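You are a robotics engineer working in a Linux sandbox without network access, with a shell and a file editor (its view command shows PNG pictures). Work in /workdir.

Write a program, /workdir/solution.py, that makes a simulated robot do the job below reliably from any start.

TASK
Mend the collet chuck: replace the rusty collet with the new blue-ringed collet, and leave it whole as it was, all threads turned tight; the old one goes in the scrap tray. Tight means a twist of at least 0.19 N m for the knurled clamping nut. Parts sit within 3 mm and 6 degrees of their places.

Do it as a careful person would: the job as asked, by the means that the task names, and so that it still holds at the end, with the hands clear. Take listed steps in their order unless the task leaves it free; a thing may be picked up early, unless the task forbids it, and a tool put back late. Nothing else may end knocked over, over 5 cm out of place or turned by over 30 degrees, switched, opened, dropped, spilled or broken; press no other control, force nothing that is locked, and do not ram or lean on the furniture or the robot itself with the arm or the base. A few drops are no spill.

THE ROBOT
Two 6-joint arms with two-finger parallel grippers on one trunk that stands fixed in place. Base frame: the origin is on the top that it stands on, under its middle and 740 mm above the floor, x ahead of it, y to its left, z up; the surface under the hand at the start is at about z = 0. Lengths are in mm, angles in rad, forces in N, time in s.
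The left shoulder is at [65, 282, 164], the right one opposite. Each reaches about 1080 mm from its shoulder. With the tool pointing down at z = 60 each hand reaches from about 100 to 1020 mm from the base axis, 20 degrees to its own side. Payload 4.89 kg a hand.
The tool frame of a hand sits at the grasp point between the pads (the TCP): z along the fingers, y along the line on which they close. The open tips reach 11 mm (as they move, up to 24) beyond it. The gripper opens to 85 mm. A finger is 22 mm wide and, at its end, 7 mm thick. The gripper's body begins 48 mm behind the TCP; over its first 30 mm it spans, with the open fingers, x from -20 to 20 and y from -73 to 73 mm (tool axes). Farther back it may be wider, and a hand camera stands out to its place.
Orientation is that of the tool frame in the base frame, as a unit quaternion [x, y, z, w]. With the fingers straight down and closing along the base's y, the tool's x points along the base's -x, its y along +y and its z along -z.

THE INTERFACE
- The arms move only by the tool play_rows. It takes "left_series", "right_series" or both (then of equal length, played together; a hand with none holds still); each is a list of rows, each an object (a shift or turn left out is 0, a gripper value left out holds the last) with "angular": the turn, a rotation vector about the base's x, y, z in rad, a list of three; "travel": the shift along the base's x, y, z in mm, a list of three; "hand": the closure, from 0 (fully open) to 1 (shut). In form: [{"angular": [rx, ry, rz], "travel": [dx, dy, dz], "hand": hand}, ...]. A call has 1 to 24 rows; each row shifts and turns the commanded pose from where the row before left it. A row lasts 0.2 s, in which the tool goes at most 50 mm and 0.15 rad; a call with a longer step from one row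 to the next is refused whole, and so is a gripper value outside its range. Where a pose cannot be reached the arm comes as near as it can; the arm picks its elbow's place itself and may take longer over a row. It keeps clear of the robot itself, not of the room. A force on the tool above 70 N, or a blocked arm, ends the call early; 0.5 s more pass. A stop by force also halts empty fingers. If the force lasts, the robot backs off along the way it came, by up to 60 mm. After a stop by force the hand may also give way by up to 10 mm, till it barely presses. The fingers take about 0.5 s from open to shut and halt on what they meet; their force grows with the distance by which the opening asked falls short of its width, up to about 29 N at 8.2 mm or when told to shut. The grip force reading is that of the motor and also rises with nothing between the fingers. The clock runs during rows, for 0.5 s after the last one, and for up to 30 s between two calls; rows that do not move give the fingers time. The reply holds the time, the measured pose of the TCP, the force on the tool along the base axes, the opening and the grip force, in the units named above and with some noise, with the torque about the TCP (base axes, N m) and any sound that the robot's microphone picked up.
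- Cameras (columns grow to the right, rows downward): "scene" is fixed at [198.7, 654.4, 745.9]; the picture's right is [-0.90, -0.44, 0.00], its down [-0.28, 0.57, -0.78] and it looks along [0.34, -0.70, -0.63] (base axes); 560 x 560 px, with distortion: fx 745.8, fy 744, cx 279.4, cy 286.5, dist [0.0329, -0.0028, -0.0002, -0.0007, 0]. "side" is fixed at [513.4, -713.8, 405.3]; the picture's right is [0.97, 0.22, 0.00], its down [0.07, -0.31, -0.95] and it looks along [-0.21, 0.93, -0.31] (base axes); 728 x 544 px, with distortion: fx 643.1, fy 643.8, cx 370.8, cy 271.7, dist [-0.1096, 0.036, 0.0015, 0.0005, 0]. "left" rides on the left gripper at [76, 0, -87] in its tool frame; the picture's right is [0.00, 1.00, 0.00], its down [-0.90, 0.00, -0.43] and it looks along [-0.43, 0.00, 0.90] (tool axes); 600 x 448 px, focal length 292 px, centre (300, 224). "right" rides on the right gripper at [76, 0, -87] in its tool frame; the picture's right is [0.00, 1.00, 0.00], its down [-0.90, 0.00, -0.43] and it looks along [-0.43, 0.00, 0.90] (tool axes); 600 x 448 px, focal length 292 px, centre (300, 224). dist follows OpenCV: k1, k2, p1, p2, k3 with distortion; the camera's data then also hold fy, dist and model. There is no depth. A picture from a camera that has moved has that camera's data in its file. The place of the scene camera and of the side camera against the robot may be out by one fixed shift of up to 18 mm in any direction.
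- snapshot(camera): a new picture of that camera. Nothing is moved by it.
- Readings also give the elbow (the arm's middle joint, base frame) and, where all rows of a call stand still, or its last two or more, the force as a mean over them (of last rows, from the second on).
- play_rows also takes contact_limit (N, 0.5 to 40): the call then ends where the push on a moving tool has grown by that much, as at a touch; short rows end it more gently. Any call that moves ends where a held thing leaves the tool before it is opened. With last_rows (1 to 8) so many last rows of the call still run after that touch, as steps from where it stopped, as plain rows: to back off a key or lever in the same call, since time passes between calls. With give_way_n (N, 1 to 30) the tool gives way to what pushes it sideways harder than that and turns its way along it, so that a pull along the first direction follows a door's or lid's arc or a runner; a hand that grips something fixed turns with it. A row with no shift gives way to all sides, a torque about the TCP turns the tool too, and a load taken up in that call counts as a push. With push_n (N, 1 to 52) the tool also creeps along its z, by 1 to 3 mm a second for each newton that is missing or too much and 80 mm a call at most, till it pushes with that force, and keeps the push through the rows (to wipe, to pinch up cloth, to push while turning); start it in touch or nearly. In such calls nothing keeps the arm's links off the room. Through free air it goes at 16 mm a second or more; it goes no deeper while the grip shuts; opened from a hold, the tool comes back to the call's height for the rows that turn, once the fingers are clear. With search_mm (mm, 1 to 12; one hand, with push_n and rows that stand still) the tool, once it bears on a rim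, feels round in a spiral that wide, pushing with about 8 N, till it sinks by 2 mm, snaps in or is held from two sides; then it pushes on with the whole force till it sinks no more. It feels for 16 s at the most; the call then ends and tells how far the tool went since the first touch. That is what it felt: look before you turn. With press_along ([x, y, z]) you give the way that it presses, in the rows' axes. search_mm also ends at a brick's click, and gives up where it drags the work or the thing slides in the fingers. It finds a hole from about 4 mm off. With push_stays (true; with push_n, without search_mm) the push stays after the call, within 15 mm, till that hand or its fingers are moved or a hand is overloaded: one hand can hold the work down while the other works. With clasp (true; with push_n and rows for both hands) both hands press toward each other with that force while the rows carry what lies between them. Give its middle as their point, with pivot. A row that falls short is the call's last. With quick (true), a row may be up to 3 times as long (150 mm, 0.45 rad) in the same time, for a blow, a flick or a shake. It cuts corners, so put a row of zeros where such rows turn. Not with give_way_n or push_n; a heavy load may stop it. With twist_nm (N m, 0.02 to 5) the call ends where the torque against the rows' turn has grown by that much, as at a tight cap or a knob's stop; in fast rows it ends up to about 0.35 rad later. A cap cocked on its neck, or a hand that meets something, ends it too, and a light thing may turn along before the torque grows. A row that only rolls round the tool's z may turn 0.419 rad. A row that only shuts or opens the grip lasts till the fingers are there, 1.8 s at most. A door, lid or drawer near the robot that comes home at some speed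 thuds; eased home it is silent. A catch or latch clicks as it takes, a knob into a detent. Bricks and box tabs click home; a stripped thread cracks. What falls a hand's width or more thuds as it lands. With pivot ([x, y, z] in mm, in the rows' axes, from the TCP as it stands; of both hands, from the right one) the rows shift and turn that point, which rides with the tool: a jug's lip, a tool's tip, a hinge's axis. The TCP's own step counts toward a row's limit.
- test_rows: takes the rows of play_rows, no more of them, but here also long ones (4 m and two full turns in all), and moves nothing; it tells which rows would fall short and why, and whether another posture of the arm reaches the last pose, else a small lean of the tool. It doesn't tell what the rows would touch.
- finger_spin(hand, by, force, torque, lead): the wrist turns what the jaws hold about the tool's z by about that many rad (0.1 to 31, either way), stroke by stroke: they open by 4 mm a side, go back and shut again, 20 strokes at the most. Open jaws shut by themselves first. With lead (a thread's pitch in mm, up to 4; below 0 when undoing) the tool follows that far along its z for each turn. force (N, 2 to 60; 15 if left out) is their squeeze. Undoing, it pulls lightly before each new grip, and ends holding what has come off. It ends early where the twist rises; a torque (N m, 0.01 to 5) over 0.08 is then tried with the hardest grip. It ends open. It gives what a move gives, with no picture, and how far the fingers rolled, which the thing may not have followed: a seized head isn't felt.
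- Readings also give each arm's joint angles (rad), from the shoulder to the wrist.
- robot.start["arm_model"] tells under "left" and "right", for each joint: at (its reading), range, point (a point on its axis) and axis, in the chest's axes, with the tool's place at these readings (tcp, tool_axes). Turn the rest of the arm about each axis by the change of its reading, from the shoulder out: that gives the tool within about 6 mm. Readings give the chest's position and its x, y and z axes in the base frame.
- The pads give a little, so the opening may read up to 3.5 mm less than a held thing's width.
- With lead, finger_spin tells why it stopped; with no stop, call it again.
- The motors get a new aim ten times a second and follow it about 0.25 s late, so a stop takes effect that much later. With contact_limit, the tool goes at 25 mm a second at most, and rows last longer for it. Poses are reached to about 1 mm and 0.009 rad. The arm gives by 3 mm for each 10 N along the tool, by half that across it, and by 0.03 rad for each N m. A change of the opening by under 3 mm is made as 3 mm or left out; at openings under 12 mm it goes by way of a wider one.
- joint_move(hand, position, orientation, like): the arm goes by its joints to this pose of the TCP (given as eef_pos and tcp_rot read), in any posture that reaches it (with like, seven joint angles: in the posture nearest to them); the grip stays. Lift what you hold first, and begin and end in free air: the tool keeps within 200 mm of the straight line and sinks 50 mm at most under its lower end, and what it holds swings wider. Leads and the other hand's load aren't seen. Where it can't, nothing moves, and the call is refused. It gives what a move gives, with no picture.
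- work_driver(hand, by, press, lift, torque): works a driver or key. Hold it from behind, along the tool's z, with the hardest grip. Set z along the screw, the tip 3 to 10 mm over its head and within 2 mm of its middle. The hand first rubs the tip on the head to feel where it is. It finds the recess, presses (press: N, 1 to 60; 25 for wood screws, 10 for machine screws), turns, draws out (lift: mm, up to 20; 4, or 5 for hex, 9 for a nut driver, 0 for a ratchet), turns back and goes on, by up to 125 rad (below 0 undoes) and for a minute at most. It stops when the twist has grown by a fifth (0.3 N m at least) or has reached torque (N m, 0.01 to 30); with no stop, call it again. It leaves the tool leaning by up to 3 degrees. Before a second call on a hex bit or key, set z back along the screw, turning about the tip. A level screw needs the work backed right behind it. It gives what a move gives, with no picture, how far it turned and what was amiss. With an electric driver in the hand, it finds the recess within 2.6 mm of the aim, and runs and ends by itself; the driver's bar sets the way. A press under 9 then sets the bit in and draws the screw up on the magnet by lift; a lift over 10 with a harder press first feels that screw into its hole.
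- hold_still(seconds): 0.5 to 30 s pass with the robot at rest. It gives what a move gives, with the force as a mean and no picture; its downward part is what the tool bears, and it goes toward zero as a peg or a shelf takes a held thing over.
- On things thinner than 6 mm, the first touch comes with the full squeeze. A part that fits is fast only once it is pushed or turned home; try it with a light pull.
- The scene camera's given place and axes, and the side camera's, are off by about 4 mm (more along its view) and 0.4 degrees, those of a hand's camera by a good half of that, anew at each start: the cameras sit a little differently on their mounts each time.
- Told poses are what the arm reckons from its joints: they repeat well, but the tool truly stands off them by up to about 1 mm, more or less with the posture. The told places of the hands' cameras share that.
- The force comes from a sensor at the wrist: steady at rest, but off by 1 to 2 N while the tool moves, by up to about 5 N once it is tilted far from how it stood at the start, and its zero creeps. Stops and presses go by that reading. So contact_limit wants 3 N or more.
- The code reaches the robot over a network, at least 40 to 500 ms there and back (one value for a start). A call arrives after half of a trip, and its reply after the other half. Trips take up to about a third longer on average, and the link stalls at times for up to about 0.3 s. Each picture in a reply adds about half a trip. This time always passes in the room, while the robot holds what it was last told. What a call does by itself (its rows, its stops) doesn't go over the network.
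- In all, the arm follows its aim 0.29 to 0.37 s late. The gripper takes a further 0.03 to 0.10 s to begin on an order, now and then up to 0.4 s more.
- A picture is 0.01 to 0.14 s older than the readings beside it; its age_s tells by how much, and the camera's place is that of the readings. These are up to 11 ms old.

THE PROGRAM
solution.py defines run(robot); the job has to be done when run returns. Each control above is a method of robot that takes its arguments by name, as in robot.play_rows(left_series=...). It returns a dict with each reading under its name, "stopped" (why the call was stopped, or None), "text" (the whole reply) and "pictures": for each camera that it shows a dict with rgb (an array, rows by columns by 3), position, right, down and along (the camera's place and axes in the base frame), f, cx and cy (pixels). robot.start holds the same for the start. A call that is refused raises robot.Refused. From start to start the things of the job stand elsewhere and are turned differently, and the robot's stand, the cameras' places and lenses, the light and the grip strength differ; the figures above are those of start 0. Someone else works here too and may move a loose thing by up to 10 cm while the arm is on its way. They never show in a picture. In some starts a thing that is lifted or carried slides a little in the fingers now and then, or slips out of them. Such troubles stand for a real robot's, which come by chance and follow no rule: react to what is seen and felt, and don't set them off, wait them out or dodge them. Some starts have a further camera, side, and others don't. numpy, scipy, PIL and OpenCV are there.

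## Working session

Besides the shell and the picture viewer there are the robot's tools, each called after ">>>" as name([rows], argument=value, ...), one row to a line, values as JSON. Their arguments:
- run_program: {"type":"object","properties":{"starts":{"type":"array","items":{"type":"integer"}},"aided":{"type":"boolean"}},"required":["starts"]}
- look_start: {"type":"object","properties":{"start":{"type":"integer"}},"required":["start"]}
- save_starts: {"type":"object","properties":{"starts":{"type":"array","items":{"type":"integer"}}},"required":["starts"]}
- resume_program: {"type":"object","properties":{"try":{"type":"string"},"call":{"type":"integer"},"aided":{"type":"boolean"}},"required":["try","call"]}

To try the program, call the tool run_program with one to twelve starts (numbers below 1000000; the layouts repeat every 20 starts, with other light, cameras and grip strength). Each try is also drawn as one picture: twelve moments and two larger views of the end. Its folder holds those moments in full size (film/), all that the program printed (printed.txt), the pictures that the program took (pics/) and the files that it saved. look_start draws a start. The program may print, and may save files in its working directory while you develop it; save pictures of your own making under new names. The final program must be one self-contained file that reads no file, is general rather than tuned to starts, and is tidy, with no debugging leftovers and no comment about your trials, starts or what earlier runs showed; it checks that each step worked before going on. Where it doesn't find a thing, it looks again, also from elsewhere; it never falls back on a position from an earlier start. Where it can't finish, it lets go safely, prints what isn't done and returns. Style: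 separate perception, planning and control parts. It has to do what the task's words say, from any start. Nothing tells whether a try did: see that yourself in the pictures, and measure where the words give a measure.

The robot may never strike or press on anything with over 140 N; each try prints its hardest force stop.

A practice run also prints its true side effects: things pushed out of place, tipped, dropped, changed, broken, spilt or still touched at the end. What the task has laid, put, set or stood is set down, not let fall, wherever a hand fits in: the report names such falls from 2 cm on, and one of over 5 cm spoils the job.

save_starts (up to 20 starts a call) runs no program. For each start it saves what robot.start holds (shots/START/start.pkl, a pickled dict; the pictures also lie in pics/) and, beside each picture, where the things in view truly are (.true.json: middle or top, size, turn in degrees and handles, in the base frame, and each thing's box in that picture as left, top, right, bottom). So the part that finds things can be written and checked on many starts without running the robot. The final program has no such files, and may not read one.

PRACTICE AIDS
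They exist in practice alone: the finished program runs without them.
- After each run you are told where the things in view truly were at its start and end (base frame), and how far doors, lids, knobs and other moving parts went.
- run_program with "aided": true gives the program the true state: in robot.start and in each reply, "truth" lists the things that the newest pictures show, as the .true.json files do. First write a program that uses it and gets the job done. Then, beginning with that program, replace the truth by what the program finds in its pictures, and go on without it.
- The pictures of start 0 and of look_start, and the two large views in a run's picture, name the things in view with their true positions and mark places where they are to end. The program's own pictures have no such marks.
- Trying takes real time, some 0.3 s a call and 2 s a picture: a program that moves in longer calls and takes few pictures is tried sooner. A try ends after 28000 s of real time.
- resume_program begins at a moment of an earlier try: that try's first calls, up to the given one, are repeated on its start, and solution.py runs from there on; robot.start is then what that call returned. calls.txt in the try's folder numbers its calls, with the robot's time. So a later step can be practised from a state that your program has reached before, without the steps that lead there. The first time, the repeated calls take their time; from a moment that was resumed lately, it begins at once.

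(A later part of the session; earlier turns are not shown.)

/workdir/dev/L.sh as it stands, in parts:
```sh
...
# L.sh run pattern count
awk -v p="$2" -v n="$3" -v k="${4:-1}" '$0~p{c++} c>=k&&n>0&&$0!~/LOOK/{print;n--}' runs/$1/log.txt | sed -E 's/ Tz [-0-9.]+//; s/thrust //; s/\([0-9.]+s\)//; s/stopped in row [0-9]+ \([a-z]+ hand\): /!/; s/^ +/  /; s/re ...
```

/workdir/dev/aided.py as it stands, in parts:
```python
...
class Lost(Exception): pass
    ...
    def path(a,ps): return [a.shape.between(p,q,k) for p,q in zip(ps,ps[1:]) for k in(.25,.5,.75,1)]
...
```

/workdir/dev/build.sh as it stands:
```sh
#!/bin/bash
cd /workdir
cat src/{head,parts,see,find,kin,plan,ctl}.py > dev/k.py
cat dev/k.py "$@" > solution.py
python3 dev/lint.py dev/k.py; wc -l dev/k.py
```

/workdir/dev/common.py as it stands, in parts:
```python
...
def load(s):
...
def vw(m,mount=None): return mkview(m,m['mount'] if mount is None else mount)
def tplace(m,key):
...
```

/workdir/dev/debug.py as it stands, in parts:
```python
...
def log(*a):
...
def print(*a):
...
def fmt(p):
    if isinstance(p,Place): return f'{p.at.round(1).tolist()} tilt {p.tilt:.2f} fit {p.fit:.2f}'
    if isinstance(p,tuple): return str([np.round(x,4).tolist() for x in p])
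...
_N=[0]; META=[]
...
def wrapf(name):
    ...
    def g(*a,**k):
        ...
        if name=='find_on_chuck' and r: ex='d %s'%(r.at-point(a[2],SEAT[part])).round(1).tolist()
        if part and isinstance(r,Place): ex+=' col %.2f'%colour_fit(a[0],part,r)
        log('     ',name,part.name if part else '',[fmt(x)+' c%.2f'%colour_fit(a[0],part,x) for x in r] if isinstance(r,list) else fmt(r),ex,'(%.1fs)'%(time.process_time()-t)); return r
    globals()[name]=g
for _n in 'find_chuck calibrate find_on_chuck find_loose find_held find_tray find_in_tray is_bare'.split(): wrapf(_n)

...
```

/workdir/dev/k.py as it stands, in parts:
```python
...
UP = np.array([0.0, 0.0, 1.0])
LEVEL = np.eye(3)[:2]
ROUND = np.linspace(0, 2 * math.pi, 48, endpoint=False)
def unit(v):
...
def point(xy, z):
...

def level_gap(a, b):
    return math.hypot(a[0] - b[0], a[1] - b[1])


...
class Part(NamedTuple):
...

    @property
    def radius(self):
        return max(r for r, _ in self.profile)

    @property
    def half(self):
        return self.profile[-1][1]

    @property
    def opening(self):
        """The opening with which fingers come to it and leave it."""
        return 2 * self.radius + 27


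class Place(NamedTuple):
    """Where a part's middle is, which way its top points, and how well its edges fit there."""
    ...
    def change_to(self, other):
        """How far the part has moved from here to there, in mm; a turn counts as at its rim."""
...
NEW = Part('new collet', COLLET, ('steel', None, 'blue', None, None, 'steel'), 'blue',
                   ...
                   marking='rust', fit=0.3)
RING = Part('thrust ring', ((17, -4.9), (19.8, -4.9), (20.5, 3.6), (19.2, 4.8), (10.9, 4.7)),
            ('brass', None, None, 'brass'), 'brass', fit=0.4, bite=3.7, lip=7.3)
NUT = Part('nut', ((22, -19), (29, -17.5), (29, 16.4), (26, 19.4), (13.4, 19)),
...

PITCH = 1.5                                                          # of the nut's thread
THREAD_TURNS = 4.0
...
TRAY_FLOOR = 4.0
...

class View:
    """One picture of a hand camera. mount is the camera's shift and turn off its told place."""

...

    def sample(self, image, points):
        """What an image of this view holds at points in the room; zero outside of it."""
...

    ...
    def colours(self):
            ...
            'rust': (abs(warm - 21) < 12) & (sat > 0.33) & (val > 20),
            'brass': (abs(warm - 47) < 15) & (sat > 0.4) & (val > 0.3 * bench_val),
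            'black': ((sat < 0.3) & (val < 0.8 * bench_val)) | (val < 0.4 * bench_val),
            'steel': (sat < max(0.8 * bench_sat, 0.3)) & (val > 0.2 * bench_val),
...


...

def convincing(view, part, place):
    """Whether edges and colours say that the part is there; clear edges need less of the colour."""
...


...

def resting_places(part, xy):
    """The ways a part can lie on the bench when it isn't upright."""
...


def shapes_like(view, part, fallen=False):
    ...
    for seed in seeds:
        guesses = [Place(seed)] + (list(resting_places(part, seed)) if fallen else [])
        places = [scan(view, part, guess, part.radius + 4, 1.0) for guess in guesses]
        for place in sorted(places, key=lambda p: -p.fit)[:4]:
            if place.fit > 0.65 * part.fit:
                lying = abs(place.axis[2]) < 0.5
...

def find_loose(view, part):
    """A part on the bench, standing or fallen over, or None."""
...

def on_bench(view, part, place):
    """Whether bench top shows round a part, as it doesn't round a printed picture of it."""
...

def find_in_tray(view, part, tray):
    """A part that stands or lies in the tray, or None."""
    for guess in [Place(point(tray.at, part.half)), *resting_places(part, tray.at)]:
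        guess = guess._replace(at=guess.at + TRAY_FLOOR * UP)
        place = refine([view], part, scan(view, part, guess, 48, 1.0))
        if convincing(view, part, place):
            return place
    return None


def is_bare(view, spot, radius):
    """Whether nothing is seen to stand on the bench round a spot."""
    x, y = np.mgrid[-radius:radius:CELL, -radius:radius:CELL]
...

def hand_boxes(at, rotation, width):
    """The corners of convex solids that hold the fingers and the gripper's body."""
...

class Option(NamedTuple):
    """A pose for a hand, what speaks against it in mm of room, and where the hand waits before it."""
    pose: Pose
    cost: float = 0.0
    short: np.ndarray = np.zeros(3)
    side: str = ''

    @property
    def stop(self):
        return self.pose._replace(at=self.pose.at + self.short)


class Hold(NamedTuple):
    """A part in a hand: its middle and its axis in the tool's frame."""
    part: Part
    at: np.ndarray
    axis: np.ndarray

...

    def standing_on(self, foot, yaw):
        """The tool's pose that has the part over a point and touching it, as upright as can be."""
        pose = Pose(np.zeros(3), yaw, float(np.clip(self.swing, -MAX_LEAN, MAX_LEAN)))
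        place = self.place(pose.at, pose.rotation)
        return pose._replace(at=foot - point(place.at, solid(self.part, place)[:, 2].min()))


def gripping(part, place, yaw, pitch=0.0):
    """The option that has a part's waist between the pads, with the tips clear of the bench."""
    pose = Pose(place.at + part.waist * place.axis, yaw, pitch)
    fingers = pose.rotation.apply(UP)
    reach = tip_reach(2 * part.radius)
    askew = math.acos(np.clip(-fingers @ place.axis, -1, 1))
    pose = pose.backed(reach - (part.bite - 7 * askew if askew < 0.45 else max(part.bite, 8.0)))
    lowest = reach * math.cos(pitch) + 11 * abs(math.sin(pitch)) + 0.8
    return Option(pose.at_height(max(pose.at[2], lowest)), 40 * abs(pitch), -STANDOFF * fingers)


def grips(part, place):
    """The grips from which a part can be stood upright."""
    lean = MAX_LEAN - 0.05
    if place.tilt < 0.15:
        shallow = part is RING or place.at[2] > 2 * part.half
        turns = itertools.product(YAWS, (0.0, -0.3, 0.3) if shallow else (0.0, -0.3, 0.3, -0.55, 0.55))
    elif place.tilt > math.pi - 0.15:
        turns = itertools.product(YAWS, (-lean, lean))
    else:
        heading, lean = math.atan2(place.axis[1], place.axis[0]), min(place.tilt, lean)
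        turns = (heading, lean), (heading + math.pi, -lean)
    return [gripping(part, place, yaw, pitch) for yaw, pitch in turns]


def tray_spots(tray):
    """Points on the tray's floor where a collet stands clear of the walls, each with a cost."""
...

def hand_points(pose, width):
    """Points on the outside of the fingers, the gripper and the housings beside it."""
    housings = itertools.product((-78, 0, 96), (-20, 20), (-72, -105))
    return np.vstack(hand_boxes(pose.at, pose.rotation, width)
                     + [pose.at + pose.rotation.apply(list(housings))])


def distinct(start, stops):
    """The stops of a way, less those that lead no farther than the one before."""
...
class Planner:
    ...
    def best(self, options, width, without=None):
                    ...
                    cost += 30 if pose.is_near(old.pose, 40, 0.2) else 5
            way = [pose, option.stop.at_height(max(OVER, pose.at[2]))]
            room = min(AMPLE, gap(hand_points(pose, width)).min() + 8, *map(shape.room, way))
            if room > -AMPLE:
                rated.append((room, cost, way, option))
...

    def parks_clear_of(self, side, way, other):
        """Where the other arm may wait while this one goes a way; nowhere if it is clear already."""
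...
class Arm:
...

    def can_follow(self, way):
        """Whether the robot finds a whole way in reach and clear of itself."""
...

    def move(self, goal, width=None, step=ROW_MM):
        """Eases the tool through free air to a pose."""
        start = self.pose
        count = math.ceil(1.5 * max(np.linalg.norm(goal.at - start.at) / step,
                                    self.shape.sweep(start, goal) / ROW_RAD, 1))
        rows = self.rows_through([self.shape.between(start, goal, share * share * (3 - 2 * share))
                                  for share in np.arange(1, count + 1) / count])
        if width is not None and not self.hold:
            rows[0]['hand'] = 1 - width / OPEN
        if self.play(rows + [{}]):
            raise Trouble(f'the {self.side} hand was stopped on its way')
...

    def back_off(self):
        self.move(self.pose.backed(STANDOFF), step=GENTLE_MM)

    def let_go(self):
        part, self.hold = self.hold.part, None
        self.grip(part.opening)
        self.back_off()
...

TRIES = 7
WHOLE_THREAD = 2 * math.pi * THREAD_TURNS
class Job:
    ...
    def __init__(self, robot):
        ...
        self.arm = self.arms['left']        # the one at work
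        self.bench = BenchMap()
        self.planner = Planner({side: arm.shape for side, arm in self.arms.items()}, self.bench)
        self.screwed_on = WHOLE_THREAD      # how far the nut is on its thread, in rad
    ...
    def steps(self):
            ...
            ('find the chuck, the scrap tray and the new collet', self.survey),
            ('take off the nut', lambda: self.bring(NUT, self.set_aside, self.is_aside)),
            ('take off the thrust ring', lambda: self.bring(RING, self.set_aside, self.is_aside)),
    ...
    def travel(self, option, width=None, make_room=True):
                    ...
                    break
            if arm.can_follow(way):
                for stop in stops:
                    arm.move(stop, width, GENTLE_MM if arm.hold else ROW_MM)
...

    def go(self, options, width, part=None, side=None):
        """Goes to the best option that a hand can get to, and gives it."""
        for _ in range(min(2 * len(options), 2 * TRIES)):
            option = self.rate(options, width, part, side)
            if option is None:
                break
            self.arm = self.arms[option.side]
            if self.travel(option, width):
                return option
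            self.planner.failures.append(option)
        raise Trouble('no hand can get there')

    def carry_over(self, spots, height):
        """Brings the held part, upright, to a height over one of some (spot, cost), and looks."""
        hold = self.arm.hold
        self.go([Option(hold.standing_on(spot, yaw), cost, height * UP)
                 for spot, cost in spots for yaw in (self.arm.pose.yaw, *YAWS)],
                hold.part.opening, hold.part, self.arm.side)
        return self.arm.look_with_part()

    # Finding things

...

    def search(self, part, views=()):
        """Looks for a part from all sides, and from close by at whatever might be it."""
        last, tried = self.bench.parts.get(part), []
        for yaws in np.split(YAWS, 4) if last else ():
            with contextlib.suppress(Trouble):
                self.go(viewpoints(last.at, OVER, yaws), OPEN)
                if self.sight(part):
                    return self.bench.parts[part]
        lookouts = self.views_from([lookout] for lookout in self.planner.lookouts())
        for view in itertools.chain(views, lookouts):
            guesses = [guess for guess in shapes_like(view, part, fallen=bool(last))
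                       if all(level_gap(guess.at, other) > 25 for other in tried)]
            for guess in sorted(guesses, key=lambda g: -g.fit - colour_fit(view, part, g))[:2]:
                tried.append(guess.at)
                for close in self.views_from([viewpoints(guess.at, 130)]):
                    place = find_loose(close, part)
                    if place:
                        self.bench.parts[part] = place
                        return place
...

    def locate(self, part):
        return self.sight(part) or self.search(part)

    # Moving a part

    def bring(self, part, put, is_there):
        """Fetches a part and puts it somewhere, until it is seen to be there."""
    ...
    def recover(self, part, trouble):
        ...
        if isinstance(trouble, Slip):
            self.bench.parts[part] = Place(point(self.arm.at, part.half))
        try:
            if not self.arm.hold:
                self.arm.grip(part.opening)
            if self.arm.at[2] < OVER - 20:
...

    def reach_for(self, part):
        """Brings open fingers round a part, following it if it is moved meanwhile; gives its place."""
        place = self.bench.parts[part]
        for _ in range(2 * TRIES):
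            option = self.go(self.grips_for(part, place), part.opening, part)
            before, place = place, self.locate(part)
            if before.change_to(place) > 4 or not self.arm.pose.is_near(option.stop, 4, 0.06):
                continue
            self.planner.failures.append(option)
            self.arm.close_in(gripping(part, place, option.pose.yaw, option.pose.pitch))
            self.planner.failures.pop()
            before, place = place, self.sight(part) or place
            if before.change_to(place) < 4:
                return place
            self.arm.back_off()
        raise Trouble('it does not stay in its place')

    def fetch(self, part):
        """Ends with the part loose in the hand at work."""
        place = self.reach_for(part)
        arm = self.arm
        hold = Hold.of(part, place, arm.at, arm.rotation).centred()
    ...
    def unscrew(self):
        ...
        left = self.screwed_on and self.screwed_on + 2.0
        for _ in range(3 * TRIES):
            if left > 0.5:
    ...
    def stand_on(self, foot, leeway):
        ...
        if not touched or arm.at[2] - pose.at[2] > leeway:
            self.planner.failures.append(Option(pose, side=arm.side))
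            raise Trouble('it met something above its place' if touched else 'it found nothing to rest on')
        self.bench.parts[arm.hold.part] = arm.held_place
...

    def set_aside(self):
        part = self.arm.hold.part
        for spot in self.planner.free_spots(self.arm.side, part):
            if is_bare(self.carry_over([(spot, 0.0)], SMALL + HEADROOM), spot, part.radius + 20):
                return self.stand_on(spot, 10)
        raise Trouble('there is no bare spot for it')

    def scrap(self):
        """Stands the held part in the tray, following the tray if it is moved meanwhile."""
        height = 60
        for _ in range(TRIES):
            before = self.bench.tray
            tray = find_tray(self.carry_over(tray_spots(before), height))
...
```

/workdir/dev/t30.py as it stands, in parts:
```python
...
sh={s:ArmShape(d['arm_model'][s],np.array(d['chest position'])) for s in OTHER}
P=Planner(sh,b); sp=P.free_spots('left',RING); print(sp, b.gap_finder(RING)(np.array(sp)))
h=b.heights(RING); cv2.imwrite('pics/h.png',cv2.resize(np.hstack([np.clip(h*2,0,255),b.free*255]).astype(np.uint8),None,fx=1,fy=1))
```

```bash
cd /workdir; cat > dev/ed.py <<'E'
import re
def sub(f,a,b,n=1):
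    f='/workdir/src/'+f+'.py'
    s=open(f).read(); assert s.count(a)>=1,(f,a); assert n==0 or s.count(a)==1,('many',f,a); open(f,'w').write(s.replace(a,b))
def fn(f,name,new):
    """replaces a def (with its decorators) by new text"""
    import ast
    f='/workdir/src/'+f+'.py'; s=open(f).read(); L=s.split('\n')
    N=[n for n in ast.walk(ast.parse(s)) if isinstance(n,(ast.FunctionDef,ast.ClassDef)) and n.name==name]; assert len(N)==1,(name,len(N))
    n=N[0]; a=min([n.lineno]+[d.lineno for d in n.decorator_list])
    L[a-1:n.end_lineno]=new.strip('\n').split('\n') if new else []
    if not new:
        while L[a-1]=='' and a-1<len(L)-1: del L[a-1]
    open(f,'w').write('\n'.join(L))
E
python3 - <<'E'
import sys; sys.path.insert(0,'dev')
from ed import *
# ---------------- parts
fn('parts','opening','''
    @property
    def opening(self):
        """The opening with which fingers come to it and leave it."""
        return 2 * self.radius + 21

    @property
    def lying(self):
        """Its tilt when it lies on its side."""
        (r0, z0), (r1, z1) = self.profile[1:3]
        return math.atan2(z1 - z0, r1 - r0)
''')
sub('parts',"""((17, -4.9), (19.8, -4.9), (20.5, 3.6), (19.2, 4.8), (10.9, 4.7)),
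            ('brass', None, None, 'brass'), 'brass', fit=0.4, bite=3.7, lip=7.3)""","""((10.9, -2.6), (20.0, -4.7), (20.5, 3.6), (19.2, 4.8), (10.9, 4.7)),
            ('brass', 'brass', None, 'brass'), 'brass', fit=0.4, bite=10.0, lip=7.3)""")
sub('parts',"PITCH = 1.5 ","""GROOVE = (16.0, 3.8)                                                 # under the ring: radius, depth
PITCH = 1.5 """)
# ---------------- see
sub('see',"""            'brass': (abs(warm - 47) < 15) & (sat > 0.4) & (val > 0.3 * bench_val),
""","""            'brass': (abs(warm - 48) < 16) & (sat > np.where(val > 240, 0.2, 0.4)) & (val > 0.3 * bench_val),
""")
# ---------------- find
fn('find','convincing','''
def is_plain(part, place):
    """Whether a part's edges fit at a place so well that no further look is needed."""
    return place is not None and place.fit > part.fit + 0.12


def convincing(view, part, place):
    """Whether edges and colours say that the part is there; plain edges need less of the colour."""
    return place.fit > part.fit and colour_fit(view, part, place) > (0.2 if is_plain(part, place) else 0.45)
''')
fn('find','resting_places','''
def resting_places(part, foot, fallen=True):
    """The ways a part can rest on a level surface: upright, and if fallen, upside down or lying."""
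    axes = [UP]
    if fallen:
        axes += [-UP] + [direction(heading, part.lying) for heading in ROUND[::2]]
    return [Place(foot - solid(part, Place(np.zeros(3), axis))[:, 2].min() * UP, axis) for axis in axes]
''')
sub('find',"""        guesses = [Place(seed)] + (list(resting_places(part, seed)) if fallen else [])
        places = [scan(view, part, guess, part.radius + 4, 1.0) for guess in guesses]
""","""        places = [scan(view, part, guess, part.radius + 4, 1.0)
                  for guess in resting_places(part, point(seed, 0), fallen)]
""")
fn('find','find_in_tray','''
def find_in_tray(view, part, tray):
    """A part that stands or lies in the tray, or None."""
    found = []
    for guess in resting_places(part, tray.at):
        place = refine([view], part, scan(view, part, guess, 54, 1.0))
        if convincing(view, part, place):
            found.append(place)
            if is_plain(part, place):
                break
    return max(found, key=lambda p: p.fit, default=None)
''')
sub('find','def on_bench(','''def find_leaning(views, part, spot):
    """A part near a spot, at any height and in any attitude, from views from several sides."""
    x, y, z = np.mgrid[-130:131:4.0, -130:131:4.0, 6:115:4.0]
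    cells = np.stack([spot[0] + x, spot[1] + y, z], -1)
    votes = 0.0
    for view in views:
        blur = 0.6 * part.radius * view.focal / np.linalg.norm(view.eye - point(spot, 30))
        marked = (view.colours[part.marking] & view.open).astype(np.float32)
        votes += np.sqrt(view.sample(cv2.GaussianBlur(marked, (0, 0), blur), cells))
    found = []
    for _ in range(2):
        seed = cells.reshape(-1, 3)[votes.argmax()]
        votes *= np.linalg.norm(cells - seed, axis=-1) > 50
        guesses = [[scan(view, part, Place(seed, axis), part.half + 4, 1.0, view.across(seed))
                    for view in views] for axis in DIRECTIONS]
        for places in sorted(guesses, key=lambda places: -sum(p.fit for p in places))[:4]:
            pair, places = zip(*sorted(zip(views, places), key=lambda seen: -seen[1].fit)[:2])
            planes = [view.across(place.at) for view, place in zip(pair, places)]
            offsets = [plane @ place.at for plane, place in zip(planes, places)]
            middle = np.linalg.lstsq(np.vstack(planes), np.concatenate(offsets), rcond=None)[0]
            place = refine(pair, part, Place(middle, places[0].axis), np.eye(3), np.eye(3))
            if all(convincing(view, part, place) for view in pair):
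                found.append(place)
    return max(found, key=lambda p: p.fit, default=None)


def find_again(view, part, last):
    """A part that still rests as it was last seen to, or None."""
    place = refine([view], part, scan(view, part, last, 5, 0.5), LEVEL, np.eye(3))
    return place if convincing(view, part, place) else None


def ring_top(view, place, last):
    """Which way the ring's top points: away from its groove, or as before if no face shows well."""
    facing = place.axis @ unit(view.eye - place.at)
    if abs(facing) < 0.62:
        return place.axis * math.copysign(1, place.axis @ last.axis)
    near = place.axis * math.copysign(1, facing)
    radii = GROOVE[0] + np.arange(-3, 3.1, 0.5)
    face = place.at + GROOVE[1] * near + radii[:, None, None] * spokes(place, view.eye, ROUND)
    image = cv2.GaussianBlur(view.rgb.astype(np.float32), (0, 0), 0.5)
    light = ndimage.uniform_filter1d(np.log(view.sample(image, face).mean(-1) + 10), 3, mode='wrap')
    dips = (np.minimum(light[:-6], light[6:]) - light[3:-3]).max(0)
    return -near if np.percentile(dips, 75) > 0.045 else near


def on_bench(''')
sub('see','''    def sample(self, image, points):''','''    def across(self, at):
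        """Two directions square to the line of sight to a point."""
        ray = unit(at - self.eye)
        side = unit(np.cross(self.axes[1], ray))
        return np.array([side, np.cross(ray, side)])

    def sample(self, image, points):''')
sub('head','''def level_gap(''','''def direction(heading, tilt):
    return np.array([math.sin(tilt) * math.cos(heading), math.sin(tilt) * math.sin(heading), math.cos(tilt)])


def level_gap(''')
sub('see','''class View:''','''DIRECTIONS = [direction(2.4 * i, math.acos(1 - (i + 0.5) / 150)) for i in range(300)]   # spread evenly


class View:''')
# ---------------- kin
fn('kin','room','''
    def room(self, pose):
        """How far the arm is from the rest of the robot and from its inner reach; below 0 if beyond."""
        links = self.links(pose)
        if links is None:
            return -1000.0
        return min(segment_gaps(links[6:], links[:3]).min(), segment_gaps(links[8:], links[4:5]).min(),
                   segment_gaps(links[1:], POST).min(), level_gap(links[6][1], self.base) - self.offset - 10)
''')
sub('kin','''def hand_boxes(''','''def lowest_grip(part, pitch):
    """The TCP's height over a surface at which fingers round a part just reach down to it."""
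    return tip_reach(2 * part.radius) * math.cos(pitch) + 11 * abs(math.sin(pitch))


def hand_boxes(''')
# ---------------- plan
fn('plan','Option','''
class Option(NamedTuple):
    """A pose that a hand might go to."""
    pose: Pose
    cost: float = 0.0                   # what speaks against it, in mm of room
    short: np.ndarray = np.zeros(3)     # from the pose to where the hand stops first
    side: str = ''
    then: tuple = ()                    # options that will be needed next

    @property
    def stop(self):
        return self.pose._replace(at=self.pose.at + self.short)

    @property
    def way(self):
        return [self.pose, self.stop, self.stop.at_height(max(OVER, self.stop.at[2]))]
''')
fn('plan','standing_on','''
    def standing_on(self, foot, yaw):
        """The tool's pose that rests the part on a point: upright if it can, else lying or upside down."""
        pitches = [self.swing - math.copysign(tilt, self.swing) for tilt in (0, self.part.lying, math.pi)]
        pitch = next(pitch for pitch in pitches if abs(pitch) < MAX_LEAN + 0.2)
        pose = Pose(np.zeros(3), yaw, float(np.clip(pitch, -MAX_LEAN, MAX_LEAN)))
        place = self.place(pose.at, pose.rotation)
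        depth = solid(self.part, place)[:, 2].min()
        if foot[2] <= TRAY_FLOOR:
            depth = min(depth, -lowest_grip(self.part, pose.pitch))
        return pose._replace(at=foot - point(place.at, depth))
''')
fn('plan','gripping','''
def gripping(part, place, yaw, pitch=0.0):
    """The option that has a part's waist between the pads, with the tips no lower than the bench."""
    pose = Pose(place.at + part.waist * place.axis, yaw, pitch)
    fingers = pose.rotation.apply(UP)
    askew = math.acos(np.clip(-fingers @ place.axis, -1, 1))
    pose = pose.backed(tip_reach(2 * part.radius) - (part.bite - 7 * askew if askew < 0.45 else 6.0))
    cost = 40 * min(askew, 0.6) + 20 * max(0.0, askew - MAX_LEAN)
    return Option(pose.at_height(max(pose.at[2], lowest_grip(part, pitch))), cost, -STANDOFF * fingers)
''')
fn('plan','grips','''
def grips(part, place):
    """Grips with the closing line square to a part's axis, so that a swing about it rights the part."""
    lean = MAX_LEAN - 0.05
    if place.tilt < 0.15:
        shallow = part is RING or place.at[2] > 2 * part.half
        turns = itertools.product(YAWS, (0.0, -0.3, 0.3) if shallow else (0.0, -0.3, 0.3, -0.55, 0.55))
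    elif place.tilt > math.pi - 0.15:
        turns = itertools.product(YAWS, (0.0, -0.3, 0.3, -lean, lean))
    else:
        heading = math.atan2(place.axis[1], place.axis[0])
        turns = [turn for pitch in (min(place.tilt, lean), 0.3, 0.0, -0.3)
                 for turn in ((heading, pitch), (heading + math.pi, -pitch))]
    return [gripping(part, place, yaw, pitch) for yaw, pitch in turns]
''')
fn('plan','hand_points','''
def hand_points(pose, width):
    """Points on the outside of the fingers, the gripper, the housings beside it and the wrist."""
    housings = list(itertools.product((-78, 0, 96), (-20, 20), (-72, -105)))
    wrist = list(itertools.product((-42, 42), (-30, 30), (-140, -190, -240)))
    return np.vstack(hand_boxes(pose.at, pose.rotation, width)
                     + [pose.at + pose.rotation.apply(housings + wrist)])
''')
sub('plan','''            way = [pose, option.stop.at_height(max(OVER, pose.at[2]))]
            room = min(AMPLE, gap(hand_points(pose, width)).min() + 8, *map(shape.room, way))
''','''            way = [stop for step in (option, *option.then) for stop in step.way]
            points = np.vstack([hand_points(step.pose, width) for step in (option, *option.then)])
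            room = min(AMPLE, gap(points).min() + 8, *map(shape.room, way))
''')
fn('plan','free_spots','''
    def free_spots(self, side, without, count=8):
        """Bare spots near the chuck that a hand reaches well, each with a cost."""
        spots = self.bench.grid[::6, ::6].reshape(-1, 3)
        offsets = spots[:, :2] - self.bench.chuck
        costs = (0.08 * np.linalg.norm(offsets, axis=1) + 0.1 * np.maximum(offsets[:, 0] - 40, 0)
                 + 0.02 * np.linalg.norm(spots - self.bench.parts[without].at, axis=1)
                 - np.minimum(self.bench.gap_finder(without)(spots), 80))
        shape, found = self.shapes[side], []
        for i in np.argsort(costs)[:600]:
            if spots[i, 0] < 90 or any(level_gap(spots[i], other) < 45 for other, _ in found):
                continue
            way = Option(Pose(point(spots[i], 30), shape.heading(spots[i]))).way[1:]
            if min(*map(shape.room, way), self.room_by_park(side, way).max() - 20) > AMPLE:
                found.append((spots[i], costs[i]))
                if len(found) == count:
                    break
        return found
''')
fn('plan','parks_clear_of','''
    def room_beside(self, side, way, other):
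        """The least gap between an arm on a way and the other arm in a pose."""
        waiting = self.shapes[OTHER[side]].links(other)
        return min((segment_gaps(links, waiting).min() for links in map(self.shapes[side].links, way)
                    if links and waiting), default=0.0)

    def parks_clear_of(self, side, way, other):
        """Where the other arm may wait while this one goes a way; nowhere if it is clear already."""
        now = self.room_beside(side, way, other)
        if now > AMPLE:
            return []
        parks, gaps = self.parks[OTHER[side]], self.room_by_park(side, way)
        scores = np.minimum(gaps, 90) - [0.01 * np.linalg.norm(park.at - other.at) for park in parks]
        return [parks[i] for i in np.argsort(-scores)[:4] if gaps[i] > now + 5]
''')
# ---------------- ctl
fn('ctl','move','''
    def move(self, goal, width=None, step=ROW_MM):
        """Eases the tool through free air to a pose; where it falls short, it goes back."""
        start = self.pose
        if self.play(self.eased_rows(goal, width, step)):
            raise Trouble(f'the {self.side} hand was stopped on its way')
        if not self.pose.is_near(goal, 4, 0.06):
            self.play(self.eased_rows(start, None, step))
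            raise Trouble(f'the {self.side} hand fell short of its pose')
''')
sub('ctl','''    def can_follow(''','''    def eased_rows(self, goal, width, step):
        start = self.pose
        count = math.ceil(1.5 * max(np.linalg.norm(goal.at - start.at) / step,
                                    self.shape.sweep(start, goal) / ROW_RAD, 1))
        rows = self.rows_through([self.shape.between(start, goal, share * share * (3 - 2 * share))
                                  for share in np.arange(1, count + 1) / count])
        if width is not None and not self.hold:
            rows[0]['hand'] = 1 - width / OPEN
        return rows + [{}]

    def can_follow(''')
fn('ctl','back_off','''
    def back_off(self):
        """Draws empty fingers back along their length, and lifts a held part straight up."""
        goal = self.pose.at_height(self.at[2] + STANDOFF) if self.hold else self.pose.backed(STANDOFF)
        self.move(goal, step=GENTLE_MM)
''')
sub('ctl','''            if arm.can_follow(way):
''','''            if self.planner.room_beside(arm.side, way, other.pose) > -AMPLE and arm.can_follow(way):
''')
fn('ctl','go','''
    def go(self, options, width, part=None, side=None):
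        """Goes to the best option that a hand can get to, and gives it."""
        for failed in range(min(2 * len(options), TRIES)):
            if failed == 3:
                hub = Pose(point(self.bench.chuck, OVER), self.arm.shape.heading(self.bench.chuck))
                self.travel(Option(hub._replace(pitch=self.arm.pose.pitch), side=self.arm.side))
            option = self.rate(options, width, part, side)
            if option is None:
                break
            if self.travel(option, width):
                self.arm = self.arms[option.side]
                return option
            self.planner.failures.append(option)
        raise Trouble('no hand can get there')
''')
fn('ctl','carry_over','''
    def carry_over(self, spots, height):
        """Brings the held part to a height over one of some (spot, cost), and looks."""
        hold = self.arm.hold
        self.go([setting_down(hold, spot, yaw, height)._replace(cost=cost)
                 for spot, cost in spots for yaw in (self.arm.pose.yaw, *YAWS)],
                hold.part.opening, hold.part, self.arm.side)
        return self.arm.look_with_part()
''')
sub('plan','''def tray_spots(''','''def setting_down(hold, spot, yaw, height):
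    """The option that rests a part on a spot; one that is yet to be righted needs room for the swing."""
    pose = hold.standing_on(spot, yaw)
    place = hold.place(pose.at, pose.rotation)
    leans = (-MAX_LEAN, MAX_LEAN) if place.tilt > 1 and hold.part is not OLD else ()
    return Option(pose, short=height * UP, then=tuple(gripping(hold.part, place, yaw, lean) for lean in leans))


def tray_spots(''')
fn('ctl','sight','''
    def sight(self, part, view):
        """Where a picture shows a part, or None."""
        last, place = self.bench.parts[part], None
        if level_gap(last.at, self.bench.chuck) < 45:
            place = find_on_chuck(view, part, self.arm.chuck)
        elif level_gap(last.at, self.bench.tray.at) < 90:
            tray = find_tray(view)
            if tray and tray.fit > 0.5:
                self.bench.tray = tray
                place = find_in_tray(view, part, tray)
        place = place or find_loose(view, part)
        again = find_again(view, part, last) if last.fit else None
        if again and again.fit > (place.fit + 0.07 if place else 0):
            place = again
        return self.note(part, place, [view])

    def note(self, part, place, views):
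        """Puts a place that was found on the map, with the ring the right way round, and gives it."""
        if place:
            for view in views if part is RING else ():
                self.bench.parts[part] = place = place._replace(
                    axis=ring_top(view, place, self.bench.parts[part]))
            self.bench.parts[part] = place
        return place

    def inspect(self, part, spot):
        """Looks at a spot from one side after another, until it is plain how a part rests there."""
        views, found = [], []
        for view in self.views_from(viewpoints(spot, OVER, yaws[:2]) for yaws in np.split(YAWS, 4)):
            views.append(view)
            found.append(self.sight(part, view))
            if is_plain(part, found[-1]):
                return found[-1]
        if len(views) > 1:
            found.append(find_leaning(views, part, spot))
        return self.note(part, max(filter(None, found), key=lambda p: p.fit, default=None), views)
''')
fn('ctl','search','''
    def search(self, part, views=()):
        """Looks for a part all over the bench, and from close by at whatever might be it."""
        fallen, tried = part in self.bench.parts, []
        lookouts = self.views_from([lookout] for lookout in self.planner.lookouts())
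        for view in itertools.chain(views, lookouts):
            for spot in [spot for spot in likely_spots(view, part, fallen)
                         if all(level_gap(spot, other) > 25 for other in tried)][:2]:
                tried.append(spot)
                if fallen:
                    place = self.inspect(part, spot)
                else:
                    close = list(self.views_from([viewpoints(spot, 130)]))
                    place = close and self.note(part, find_loose(close[0], part), close)
                if place:
                    return place
        raise Unfinished(f'the {part.name} is not to be seen')
''')
sub('find','def find_loose(','''def likely_spots(view, part, fallen):
    """Where a part might be, the likeliest first; a fallen one may show by its colour alone."""
    shapes = sorted(shapes_like(view, part, fallen), key=lambda p: -p.fit - colour_fit(view, part, p))
    if not fallen:
        return [place.at for place in shapes]
    coloured = hot_spots(view, view.colours[part.marking], part.half, part.radius, 6)
    return ([place.at for place in shapes if colour_fit(view, part, place) > 0.15]
            + [spot for spot in coloured if on_bench(view, part, Place(spot))])


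def find_loose(''')
fn('ctl','locate','''
    def locate(self, part):
        """Finds a part: from where the hand is, else from all round its last place, else anywhere."""
        return (self.sight(part, self.arm.look()) or self.inspect(part, self.bench.parts[part].at)
                or self.search(part))
''')
fn('ctl','reach_for','''
    def reach_for(self, part):
        """Brings open fingers round a part, following it if it is moved meanwhile; gives its place."""
        place = self.bench.parts[part]
        for _ in range(6):
            option = self.go(self.grips_for(part, place), part.opening, part)
            self.planner.failures.append(option)
            before, place = place, self.sight(part, self.arm.look())
            if place is None or not is_plain(part, place) and before.change_to(place) > 4:
                place = self.inspect(part, (place or before).at) or self.search(part)
                continue
            if before.change_to(place) < 4:
                self.arm.close_in(gripping(part, place, option.pose.yaw, option.pose.pitch))
                before, place = place, self.sight(part, self.arm.look()) or place
                if before.change_to(place) >= 4:
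                    self.arm.back_off()
            self.planner.failures.pop()
            if before.change_to(place) < 4:
                return place
        raise Trouble('it does not stay in its place')
''')
fn('ctl','set_aside','''
    def set_aside(self):
        part = self.arm.hold.part
        spots = self.planner.free_spots(self.arm.side, part)
        while spots:
            view = self.carry_over(spots, SMALL + HEADROOM)
            spot = point(self.arm.held_place.at, 0)
            if is_bare(view, spot, part.radius + 20):
                return self.stand_on(spot, 10)
            spots = [(other, cost) for other, cost in spots if level_gap(other, spot) > 30]
        raise Trouble('there is no bare spot for it')
''')
sub('ctl','TRIES = 7','TRIES = 10')
sub('ctl','for _ in range(3 * TRIES):','for _ in range(2 * TRIES):')
E
dev/build.sh
```

```text
ATTR? sum 508
1567 dev/k.py
```

```bash
cd /workdir; python3 - <<'E'
import sys; sys.path.insert(0,'dev')
from ed import *
sub('plan','''    cost = 40 * min(askew, 0.6) + 20 * max(0.0, askew - MAX_LEAN)
''','''    swings = int(askew > MAX_LEAN + 0.1) + int(askew > 3 * MAX_LEAN)
    cost = 35 * min(askew, 0.6) + 15 * swings + 5 * abs(pitch)
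''')
fn('ctl','go','''
    def go(self, options, width, part=None, side=None):
        """Goes to the best option that a hand can get to; a hand that is hemmed in comes out first."""
        first = self.arm
        for failed in range(min(2 * len(options), TRIES)):
            if failed == 3:
                hub = Pose(point(self.bench.chuck, OVER), first.shape.heading(self.bench.chuck))
                self.travel(Option(hub, side=first.side))
            option = self.rate(options, width, part, side)
            if option is None:
                break
            self.arm, self.option = self.arms[option.side], option
            if self.travel(option, width):
                return option
            self.planner.failures.append(option)
        raise Trouble('no hand can get there')
''')
fn('ctl','reach_for','''
    def reach_for(self, part):
        """Brings open fingers round a part, following it if it is moved meanwhile; gives its place."""
        place = self.bench.parts[part]
        for _ in range(LOOKS):
            option = self.go(self.grips_for(part, place), part.opening, part)
            before, place = place, self.sight(part, self.arm.look())
            if place and before.change_to(place) < 4:
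                self.arm.close_in(gripping(part, place, option.pose.yaw, option.pose.pitch))
                before, place = place, self.sight(part, self.arm.look()) or place
                if before.change_to(place) < 4:
                    return place
                self.arm.back_off()
            if not is_plain(part, place):
                self.planner.failures.append(option)
                place = self.inspect(part, (place or before).at) or self.search(part)
        raise Trouble('it does not stay in its place')
''')
fn('ctl','note','''
    def note(self, part, place, views):
        """Puts a place that was found on the map, with the ring the right way round, and gives it."""
        if place and part is RING:
            top = self.bench.parts[RING].axis
            for view in views:
                top = ring_top(view, place, top)
            place = place._replace(axis=top)
        if place:
            self.bench.parts[part] = place
        return place
''')
sub('find','def ring_top(view, place, last):','def ring_top(view, place, before):')
sub('find','place.axis @ last.axis','place.axis @ before')
sub('ctl',"""            self.planner.failures.append(Option(pose, side=arm.side))
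""","")
sub('ctl','''            self.bench.parts[part] = Place(point(self.arm.at, part.half))
''','''            self.bench.parts[part] = Place(point(self.arm.at, part.half))
        else:
            self.planner.failures.append(self.option)
''')
sub('ctl','''        self.bench = BenchMap()
''','''        self.option = None                  # what it last set out for
        self.bench = BenchMap()
''')
sub('ctl','TRIES = 10\n','TRIES = 10\nLOOKS = 6\n')
sub('ctl','''        height = 60
        for _ in range(TRIES):''','''        height = 60
        for _ in range(LOOKS):''')
s=open('dev/debug.py').read()
s=s.replace("find_in_tray is_bare","find_in_tray is_bare find_leaning find_again")
s=s.replace("        log('     ',name,","        if name=='find_again' and not (r and r.tilt>0.1): return r\n        log('     ',name,")
s=s.replace("if part and isinstance(r,Place): ex+=","if part and isinstance(r,Place) and name!='find_leaning': ex+=")
s=s.replace("tilt {p.tilt:.2f} fit","tilt {p.tilt:.2f}'+(f' hd {math.atan2(p.axis[1],p.axis[0]):.2f}' if 0.1<p.tilt<3 else '')+f' fit")
s+='''
CAP=[650]
_go=Job.go
def go(s,*a,**k):
    if _N[0]>CAP[0]: CAP[0]+=1000; raise Unfinished('call cap')
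    return _go(s,*a,**k)
Job.go=go
_note=Job.note
def note(s,part,place,views):
    r=_note(s,part,place,views)
    if r and part is RING and (r.tilt>0.1 or place.tilt>0.1): log('      noted',fmt(r))
    return r
Job.note=note
_rb=Planner.room_beside
def room_beside(s,side,way,other):
    r=_rb(s,side,way,other)
    if r<10 and traceback.extract_stack()[-2].name=='travel': log('      BESIDE',side,round(r),way[-1].at.round())
    return r
Planner.room_beside=room_beside
STATES={}
_fetch=Job.fetch
def fetch(s,part):
    b=s.bench
    STATES[_N[0]]=dict(free=np.packbits(b.free),chuck=b.chuck,tray=tuple(b.tray),parts={p.name:tuple(v) for p,v in b.parts.items()},arms={k:(a.mount,a.chuck) for k,a in s.arms.items()},arm=s.arm.side,on=s.screwed_on)
    pickle.dump(STATES,open('states.pkl','wb')); log('FETCH',part.name,'at call',_N[0])
    return _fetch(s,part)
Job.fetch=fetch
'''
open('dev/debug.py','w').write(s)
E
cat > dev/mkresume.py <<'E'
# mkresume.py run call first_step last_step  -> dev/resume.py
import sys,re,base64,zlib; sys.path.insert(0,'dev')
from common import *
from k import *
run,call,a,b=sys.argv[1],*map(int,sys.argv[2:5]); start=int(run.split('start')[1])
f=f'runs/{run}/states.pkl'
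if os.path.exists(f):
    S=pickle.load(open(f,'rb')); S=S[max(n for n in S if n<=call)]
else:
    V={n:m for n,m in views(run).items() if n<=call}; B=BenchMap(); S=dict(parts={},arms={},on=0.0)
    for n,m in V.items():
        if 'views_from' in m['who']: B.add(vw(m))
        S['arms'][m['side']]=(m['mount'],m['chuck']); S['arm']=m['side']
        for key,p in (('blue',NEW),('rusty',OLD),('brass',RING),('nut',NUT)):
            t=tplace(m,key)
            if t: S['parts'][p.name]=(np.array(t['centre'],float),UP,0.0)
        t=tplace(m,'tray')
        if t: S['tray']=(point(t['centre'],4),UP,1.0)
    cal=[eval(l.split('calibrate')[1].split('  (')[0].strip()) for l in open(f'runs/{run}/log.txt') if 'calibrate' in l]
    order=[]
    for m in V.values():
        if 'measure_chuck' in m['who'] and m['side'] not in order: order.append(m['side'])
    for side,c in zip(order,cal): S['arms'][side]=(np.array(c[0]),np.array(c[1]))
    S.update(free=np.packbits(B.free),chuck=np.array(cal[-1][1]))
d=pickle.load(open(f'shots/{start%20}/start.pkl','rb')); S['model']=d['arm_model']
open('dev/resume.py','w').write(f'''
import base64,zlib
_S=pickle.loads(zlib.decompress(base64.b64decode({base64.b64encode(zlib.compress(pickle.dumps(S)))!r})))
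_N[0]={call}; CAP[0]={call}+300
_init=Job.__init__
def init(s,robot):
    robot.start.setdefault('arm_model',_S['model']); _init(s,robot); b=s.bench
    b.free=np.unpackbits(_S['free'])[:b.free.size].reshape(b.free.shape)>0; b.chuck=_S['chuck']; b.tray=Place(*_S['tray'])
    b.parts={{p:Place(*_S['parts'][p.name]) for p in (NEW,OLD,RING,NUT)}}
    for k,(m,c) in _S['arms'].items(): s.arms[k].mount,s.arms[k].chuck=m,c
    s.arm=s.arms[_S['arm']]; s.screwed_on=_S['on']; s.option=Option(s.arm.pose)
Job.__init__=init
_steps0=Job.steps
Job.steps=lambda s:_steps0(s)[{a}:{b}+1]
''')
E
dev/build.sh; cat > dev/t35.py <<'E'
import sys,re,time; sys.path.insert(0,'dev')
from common import *
from k import *
D=pickle.load(open('dev/rings.pkl','rb')); R=[]
for m,how,at,tilt,fit,col in D[::3]:
    if how!='find_loose': continue
    v=vw(m); t=time.time(); p=find_loose(v,RING)
    if p is None: print('none',m['run'],m['n']); continue
    R.append((tilt>90,p.fit-fit,np.linalg.norm(p.at-at),colour_fit(v,RING,p),ring_top(v,p,UP*(-1 if tilt>90 else 1))[2],time.time()-t))
R=np.array(R)
for f in (0,1): print(np.percentile(R[R[:,0]==f][:,1:],[0,50,100],axis=0).round(2).T.tolist())
V=views('017_start12'); print([(n,m['at'].round().tolist()) for n,m in V.items() if n>95 and tplace(m,'brass')])
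for ns in ([97,101,104],[104,151],[97,104]):
    t=time.time(); p=find_leaning([vw(V[n]) for n in ns],RING,[300,0]); print(p and (p.at.round(1),np.degrees(p.tilt),p.axis.round(2),p.fit),time.time()-t)
E
python3 dev/t35.py
```

```text
ATTR? sum 508
1571 dev/k.py
[[-0.0, 0.0, 0.0], [0.03, 0.05, 0.1], [0.74, 0.98, 1.0], [1.0, 1.0, 1.0], [0.16, 0.27, 0.34]]
[[-0.01, -0.0, 0.18], [0.0, 0.05, 3.96], [0.43, 0.97, 1.0], [-1.0, -1.0, -1.0], [0.2, 0.28, 4.5]]
[(97, [285.0, -26.0, 189.0]), (101, [320.0, -0.0, 159.0]), (104, [320.0, -1.0, 105.0]), (113, [241.0, -301.0, 121.0]), (118, [241.0, -302.0, 117.0]), (124, [433.0, -21.0, 111.0]), (127, [434.0, -21.0, 57.0]), (133, [321.0, -1.0, 146.0]), (138, [321.0, -0.0, 159.0]), (143, [276.0, -45.0, 79.0]), (151, [276.0, -47.0, 168.0]), (153, [276.0, -47.0, 168.0]), (155, [276.0, -47.0, 168.0]), (157, [276.0, -47.0, 168.0]), (159, [276.0, -47.0, 168.0]), (161, [276.0, -47.0, 168.0]), (163, [276.0, -47.0, 168.0]), (165, [276.0, -47.0, 168.0])]
(array([274. , -37.2,  27.3]), np.float64(145.47555153020642), array([ 0.43,  0.37, -0.82]), np.float64(0.6930267845191052)) 7.270092725753784
(array([274.5, -36.5,  27. ]), np.float64(34.48502409372305), array([-0.43, -0.36,  0.82]), np.float64(0.6730403476404716)) 4.6524269580841064
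(array([274.4, -37. ,  26.1]), np.float64(33.80089757118379), array([-0.43, -0.35,  0.83]), np.float64(0.6887525103666188)) 5.18762731552124
```

```bash
cd /workdir; python3 dev/mkresume.py 017_start19 145 5 5; dev/build.sh dev/debug.py dev/resume.py
```

```text
ATTR? sum 508
1571 dev/k.py
```

>>> resume_program(try="017_start19", call=145, aided=true)

```text
start 19: the program ran to its end; ended at 609 s after 112 calls; force stops 0; side effects: none; picture: runs/018_start19/film.png
truly, at the start (base frame, mm): new blue-ringed collet middle [369.0, 230.0, 22.0], turned 138.0 degrees; brass thrust ring middle [270.0, 50.0, 94.0], turned -90.0 degrees; knurled clamping nut middle [270.0, 50.0, 85.0], turned -90.0 degrees; rusty collet middle [270.0, 50.0, 69.0], turned -90.0 degrees; scrap tray top [302.0, -173.0, 4.0], turned -125.0 degrees; leaflet middle [572.0, 118.0, 133.0], turned -81.0 degrees; scrap tray middle [302.0, -173.0, 15.0], turned -125.0 degrees; new green-ringed collet middle [290.0, 236.0, 27.0], turned -90.0 degrees; new yellow-ringed collet middle [290.0, 364.0, 27.0], turned -90.0 degrees
truly, at the end (base frame, mm): new blue-ringed collet middle [271.0, 50.0, 69.0], turned 139.0 degrees; brass thrust ring middle [271.0, 49.0, 94.0], turned -37.0 degrees; knurled clamping nut middle [136.0, 153.0, 19.0], turned 27.0 degrees; rusty collet middle [301.0, -175.0, 26.0], turned -136.0 degrees; scrap tray top [302.0, -173.0, 4.0], turned -125.0 degrees; new green-ringed collet middle [290.0, 236.0, 27.0], turned -90.0 degrees; leaflet middle [572.0, 118.0, 133.0], turned -81.0 degrees; scrap tray middle [302.0, -173.0, 15.0], turned -125.0 degrees; new yellow-ringed collet middle [290.0, 364.0, 27.0], turned -90.0 degrees
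The thrust ring: the right hand fell short of its pose.
Done: put on the thrust ring.
The nut bore a twist of 0.00 N m.
```

```bash
cd /workdir; cat > dev/S.sh <<'E'
#!/bin/bash
# short story of a run from a pattern on
awk -v p="${2:-FETCH}" -v k="${4:-1}" '$0~p{c++} c>=k' runs/$1/log.txt | grep -E "FETCH|PRINT|TRUE|DROP|find_|noted|feel_to|fetch/grip|CANNOT|BESIDE|passed" | grep -v "find_tray" | sed -E 's/ Tz [-0-9.]+//; s/thrust //; s/\([0-9.]+s\)//; s/stopped in row [0-9]+ \([a-z]+ hand\): the force on the tool (changed.*)?/!/; s/^ +/ /; s/[a-z_]+\/([a-z_]+)\/(feel_to|grip)/\1/; s/ F \[[^]]*\]//; s/, /,/g; s/find_//; s/tilt 0.00 //; s/ col 1.00//;s/ +/ /g' | cut -c1-110 | uniq | head -${3:-80}
E
chmod +x dev/S.sh; dev/S.sh 018_start19; grep -B5 "fell short" runs/018_start19/log.txt | cut -c1-130
```

```text
FETCH ring at call 145
 loose ring [161.2,21.7,4.7] fit 0.65 col 0.99 
 noted [161.2,21.7,4.7] tilt 3.14 fit 0.65
PRINT The ring: the right hand fell short of its pose.
 loose ring None 
 loose ring [162.9,22.0,4.7] fit 0.70 
 again ring [163.8,22.3,4.6] tilt 2.85 hd 0.33 fit 0.83 
 noted [163.8,22.3,4.6] tilt 2.85 hd 0.33 fit 0.83
FETCH ring at call 165
 loose ring [162.9,22.5,4.7] fit 0.58 col 0.98 
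 again ring [161.7,22.3,4.7] tilt 2.99 hd -0.18 fit 0.63 
 noted [162.9,22.5,4.7] tilt 3.14 fit 0.58
 loose ring [162.2,21.4,4.7] fit 0.62 
 again ring [162.4,21.8,4.7] tilt 3.07 fit 0.79 
 noted [162.4,21.8,4.7] tilt 3.07 fit 0.79
180 l close_in 443.8 [158.2,10.8,24.9] -1.96 0.77 w 62.4 
 loose ring None 
 again ring [162.4,21.9,4.7] tilt 3.08 fit 0.84 col 0.71 
 noted [162.4,21.9,4.7] tilt 3.08 fit 0.84
182 l fetch 449.9 [158.6,10.4,25.1] -1.96 0.77 w 40.0 
183 CANNOT left [ 122. -150. 32.] 0.79 -0.82 15
 held ring [135.6,-136.3,83.7] tilt 1.75 hd 0.78 fit 0.67 d [-0.2,-0.5,0.2] 
192 l stand_on 479.7 [141.3,-130.2,27.2] 0.79 0.57 w 40.0 !
 TRUE brass ring [135.0,-137.0,5.0] yaw -36.0 tilt 180
 loose ring None 
 loose ring [136.2,-136.5,4.7] fit 0.70 
 noted [136.2,-136.5,4.7] tilt 3.14 fit 0.70
FETCH ring at call 199
 loose ring [136.7,-136.5,4.7] fit 0.56 col 0.42 
 again ring [136.6,-136.5,4.7] tilt 3.09 fit 0.76 col 0.50 
 noted [136.6,-136.5,4.7] tilt 3.09 fit 0.76
205 l close_in 502.8 [145.5,-128.8,24.5] 0.78 0.77 w 62.4 
 loose ring [136.4,-136.0,4.8] tilt 3.14 fit 0.84 col 0.24 
 again ring [136.3,-136.0,4.7] tilt 3.08 fit 0.85 col 0.25 
 noted [136.4,-136.0,4.8] tilt 3.14 fit 0.84
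207 l fetch 506.3 [144.8,-128.3,24.6] 0.78 0.77 w 40.0 
 held ring [136.3,-136.4,82.0] tilt 1.55 hd 0.79 fit 0.68 d [0.2,-0.1,-1.5] 
214 l stand_on 522.4 [121.7,-150.5,33.1] 0.79 -0.83 w 40.0 !
 TRUE brass ring [134.0,-133.0,21.0] yaw -45.0 tilt 90
 loose ring [136.1,-132.2,20.2] tilt 1.51 hd 0.83 fit 0.65 
 noted [136.1,-132.2,20.2] tilt 1.51 hd 0.83 fit 0.65
FETCH ring at call 217
 loose ring [136.4,-132.5,20.2] tilt 1.51 hd 0.80 fit 0.45 col 0.56 
 again ring [136.2,-132.7,20.4] tilt 1.57 hd 0.79 fit 0.61 col 0.64 
 noted [136.2,-132.7,20.4] tilt 1.57 hd 0.79 fit 0.61
224 l close_in 548.1 [143.8,-124.3,32.6] 0.83 0.77 w 62.4 
 loose ring [135.6,-133.3,20.2] tilt 1.51 hd -2.35 fit 0.43 col 0.85 
 again ring [136.0,-132.6,20.4] tilt 1.55 hd 0.79 fit 0.49 col 0.91 
 noted [135.6,-133.3,20.2] tilt 1.63 hd 0.79 fit 0.43
226 l fetch 553.7 [143.7,-124.3,32.6] 0.83 0.77 w 40.0 
 held ring [144.7,-130.3,73.2] tilt 0.04 fit 0.48 d [9.0,5.8,-1.1] col 0.96 
233 l stand_on 569.6 [127.7,-145.6,23.2] 0.79 -0.77 w 40.0 !
 TRUE brass ring [136.0,-137.0,5.0] yaw -60.0 tilt 0
 loose ring [136.0,-138.2,4.7] fit 0.67 col 0.99 
FETCH ring at call 236
 loose ring [137.1,-137.0,4.7] fit 0.71 col 0.99 
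243 l close_in 586.5 [136.9,-137.8,23.7] 0.0 0.0 w 62.4 
 loose ring [137.1,-137.1,4.7] fit 0.74 
245 l fetch 588.0 [136.9,-137.8,23.6] 0.0 0.0 w 40.9 
 held ring [271.8,49.7,108.5] fit 0.64 d [0.2,-0.6,0.5] 
252 l stand_on 601.9 [271.5,49.9,113.4] 0.4 -0.01 w 40.9 !
 TRUE brass ring [271.0,49.0,94.0] yaw -37.0 tilt 0
 on_chuck ring [271.7,49.2,94.5] tilt 0.02 fit 0.64 d [0.3,-0.8,0.2] 
PRINT Done: put on the ring.
PRINT The nut bore a twist of 0.00 N m.
      noted [161.2, 21.7, 4.7] tilt 3.14 fit 0.65
152 r go/travel/move 380.3 [161.2, 21.7, 168.0] 0.78 -0.0 F [0.0, 0.7, -0.7] Tz -0.01 w 60.5  
153 r go/travel/move 383.2 [196.8, 57.7, 168.0] 0.79 0.77 F [2.1, -1.8, 0.7] Tz -0.32 w 60.5  
154 r go/travel/move 385.3 [195.2, 57.0, 69.7] 0.73 0.74 F [-6.0, -7.3, 22.6] Tz -0.79 w 61.6  
155 r go/travel/move 387.3 [197.6, 57.9, 162.2] 0.84 0.8 F [1.7, -1.8, 0.3] Tz -0.32 w 60.5  
PRINT The thrust ring: the right hand fell short of its pose.
```

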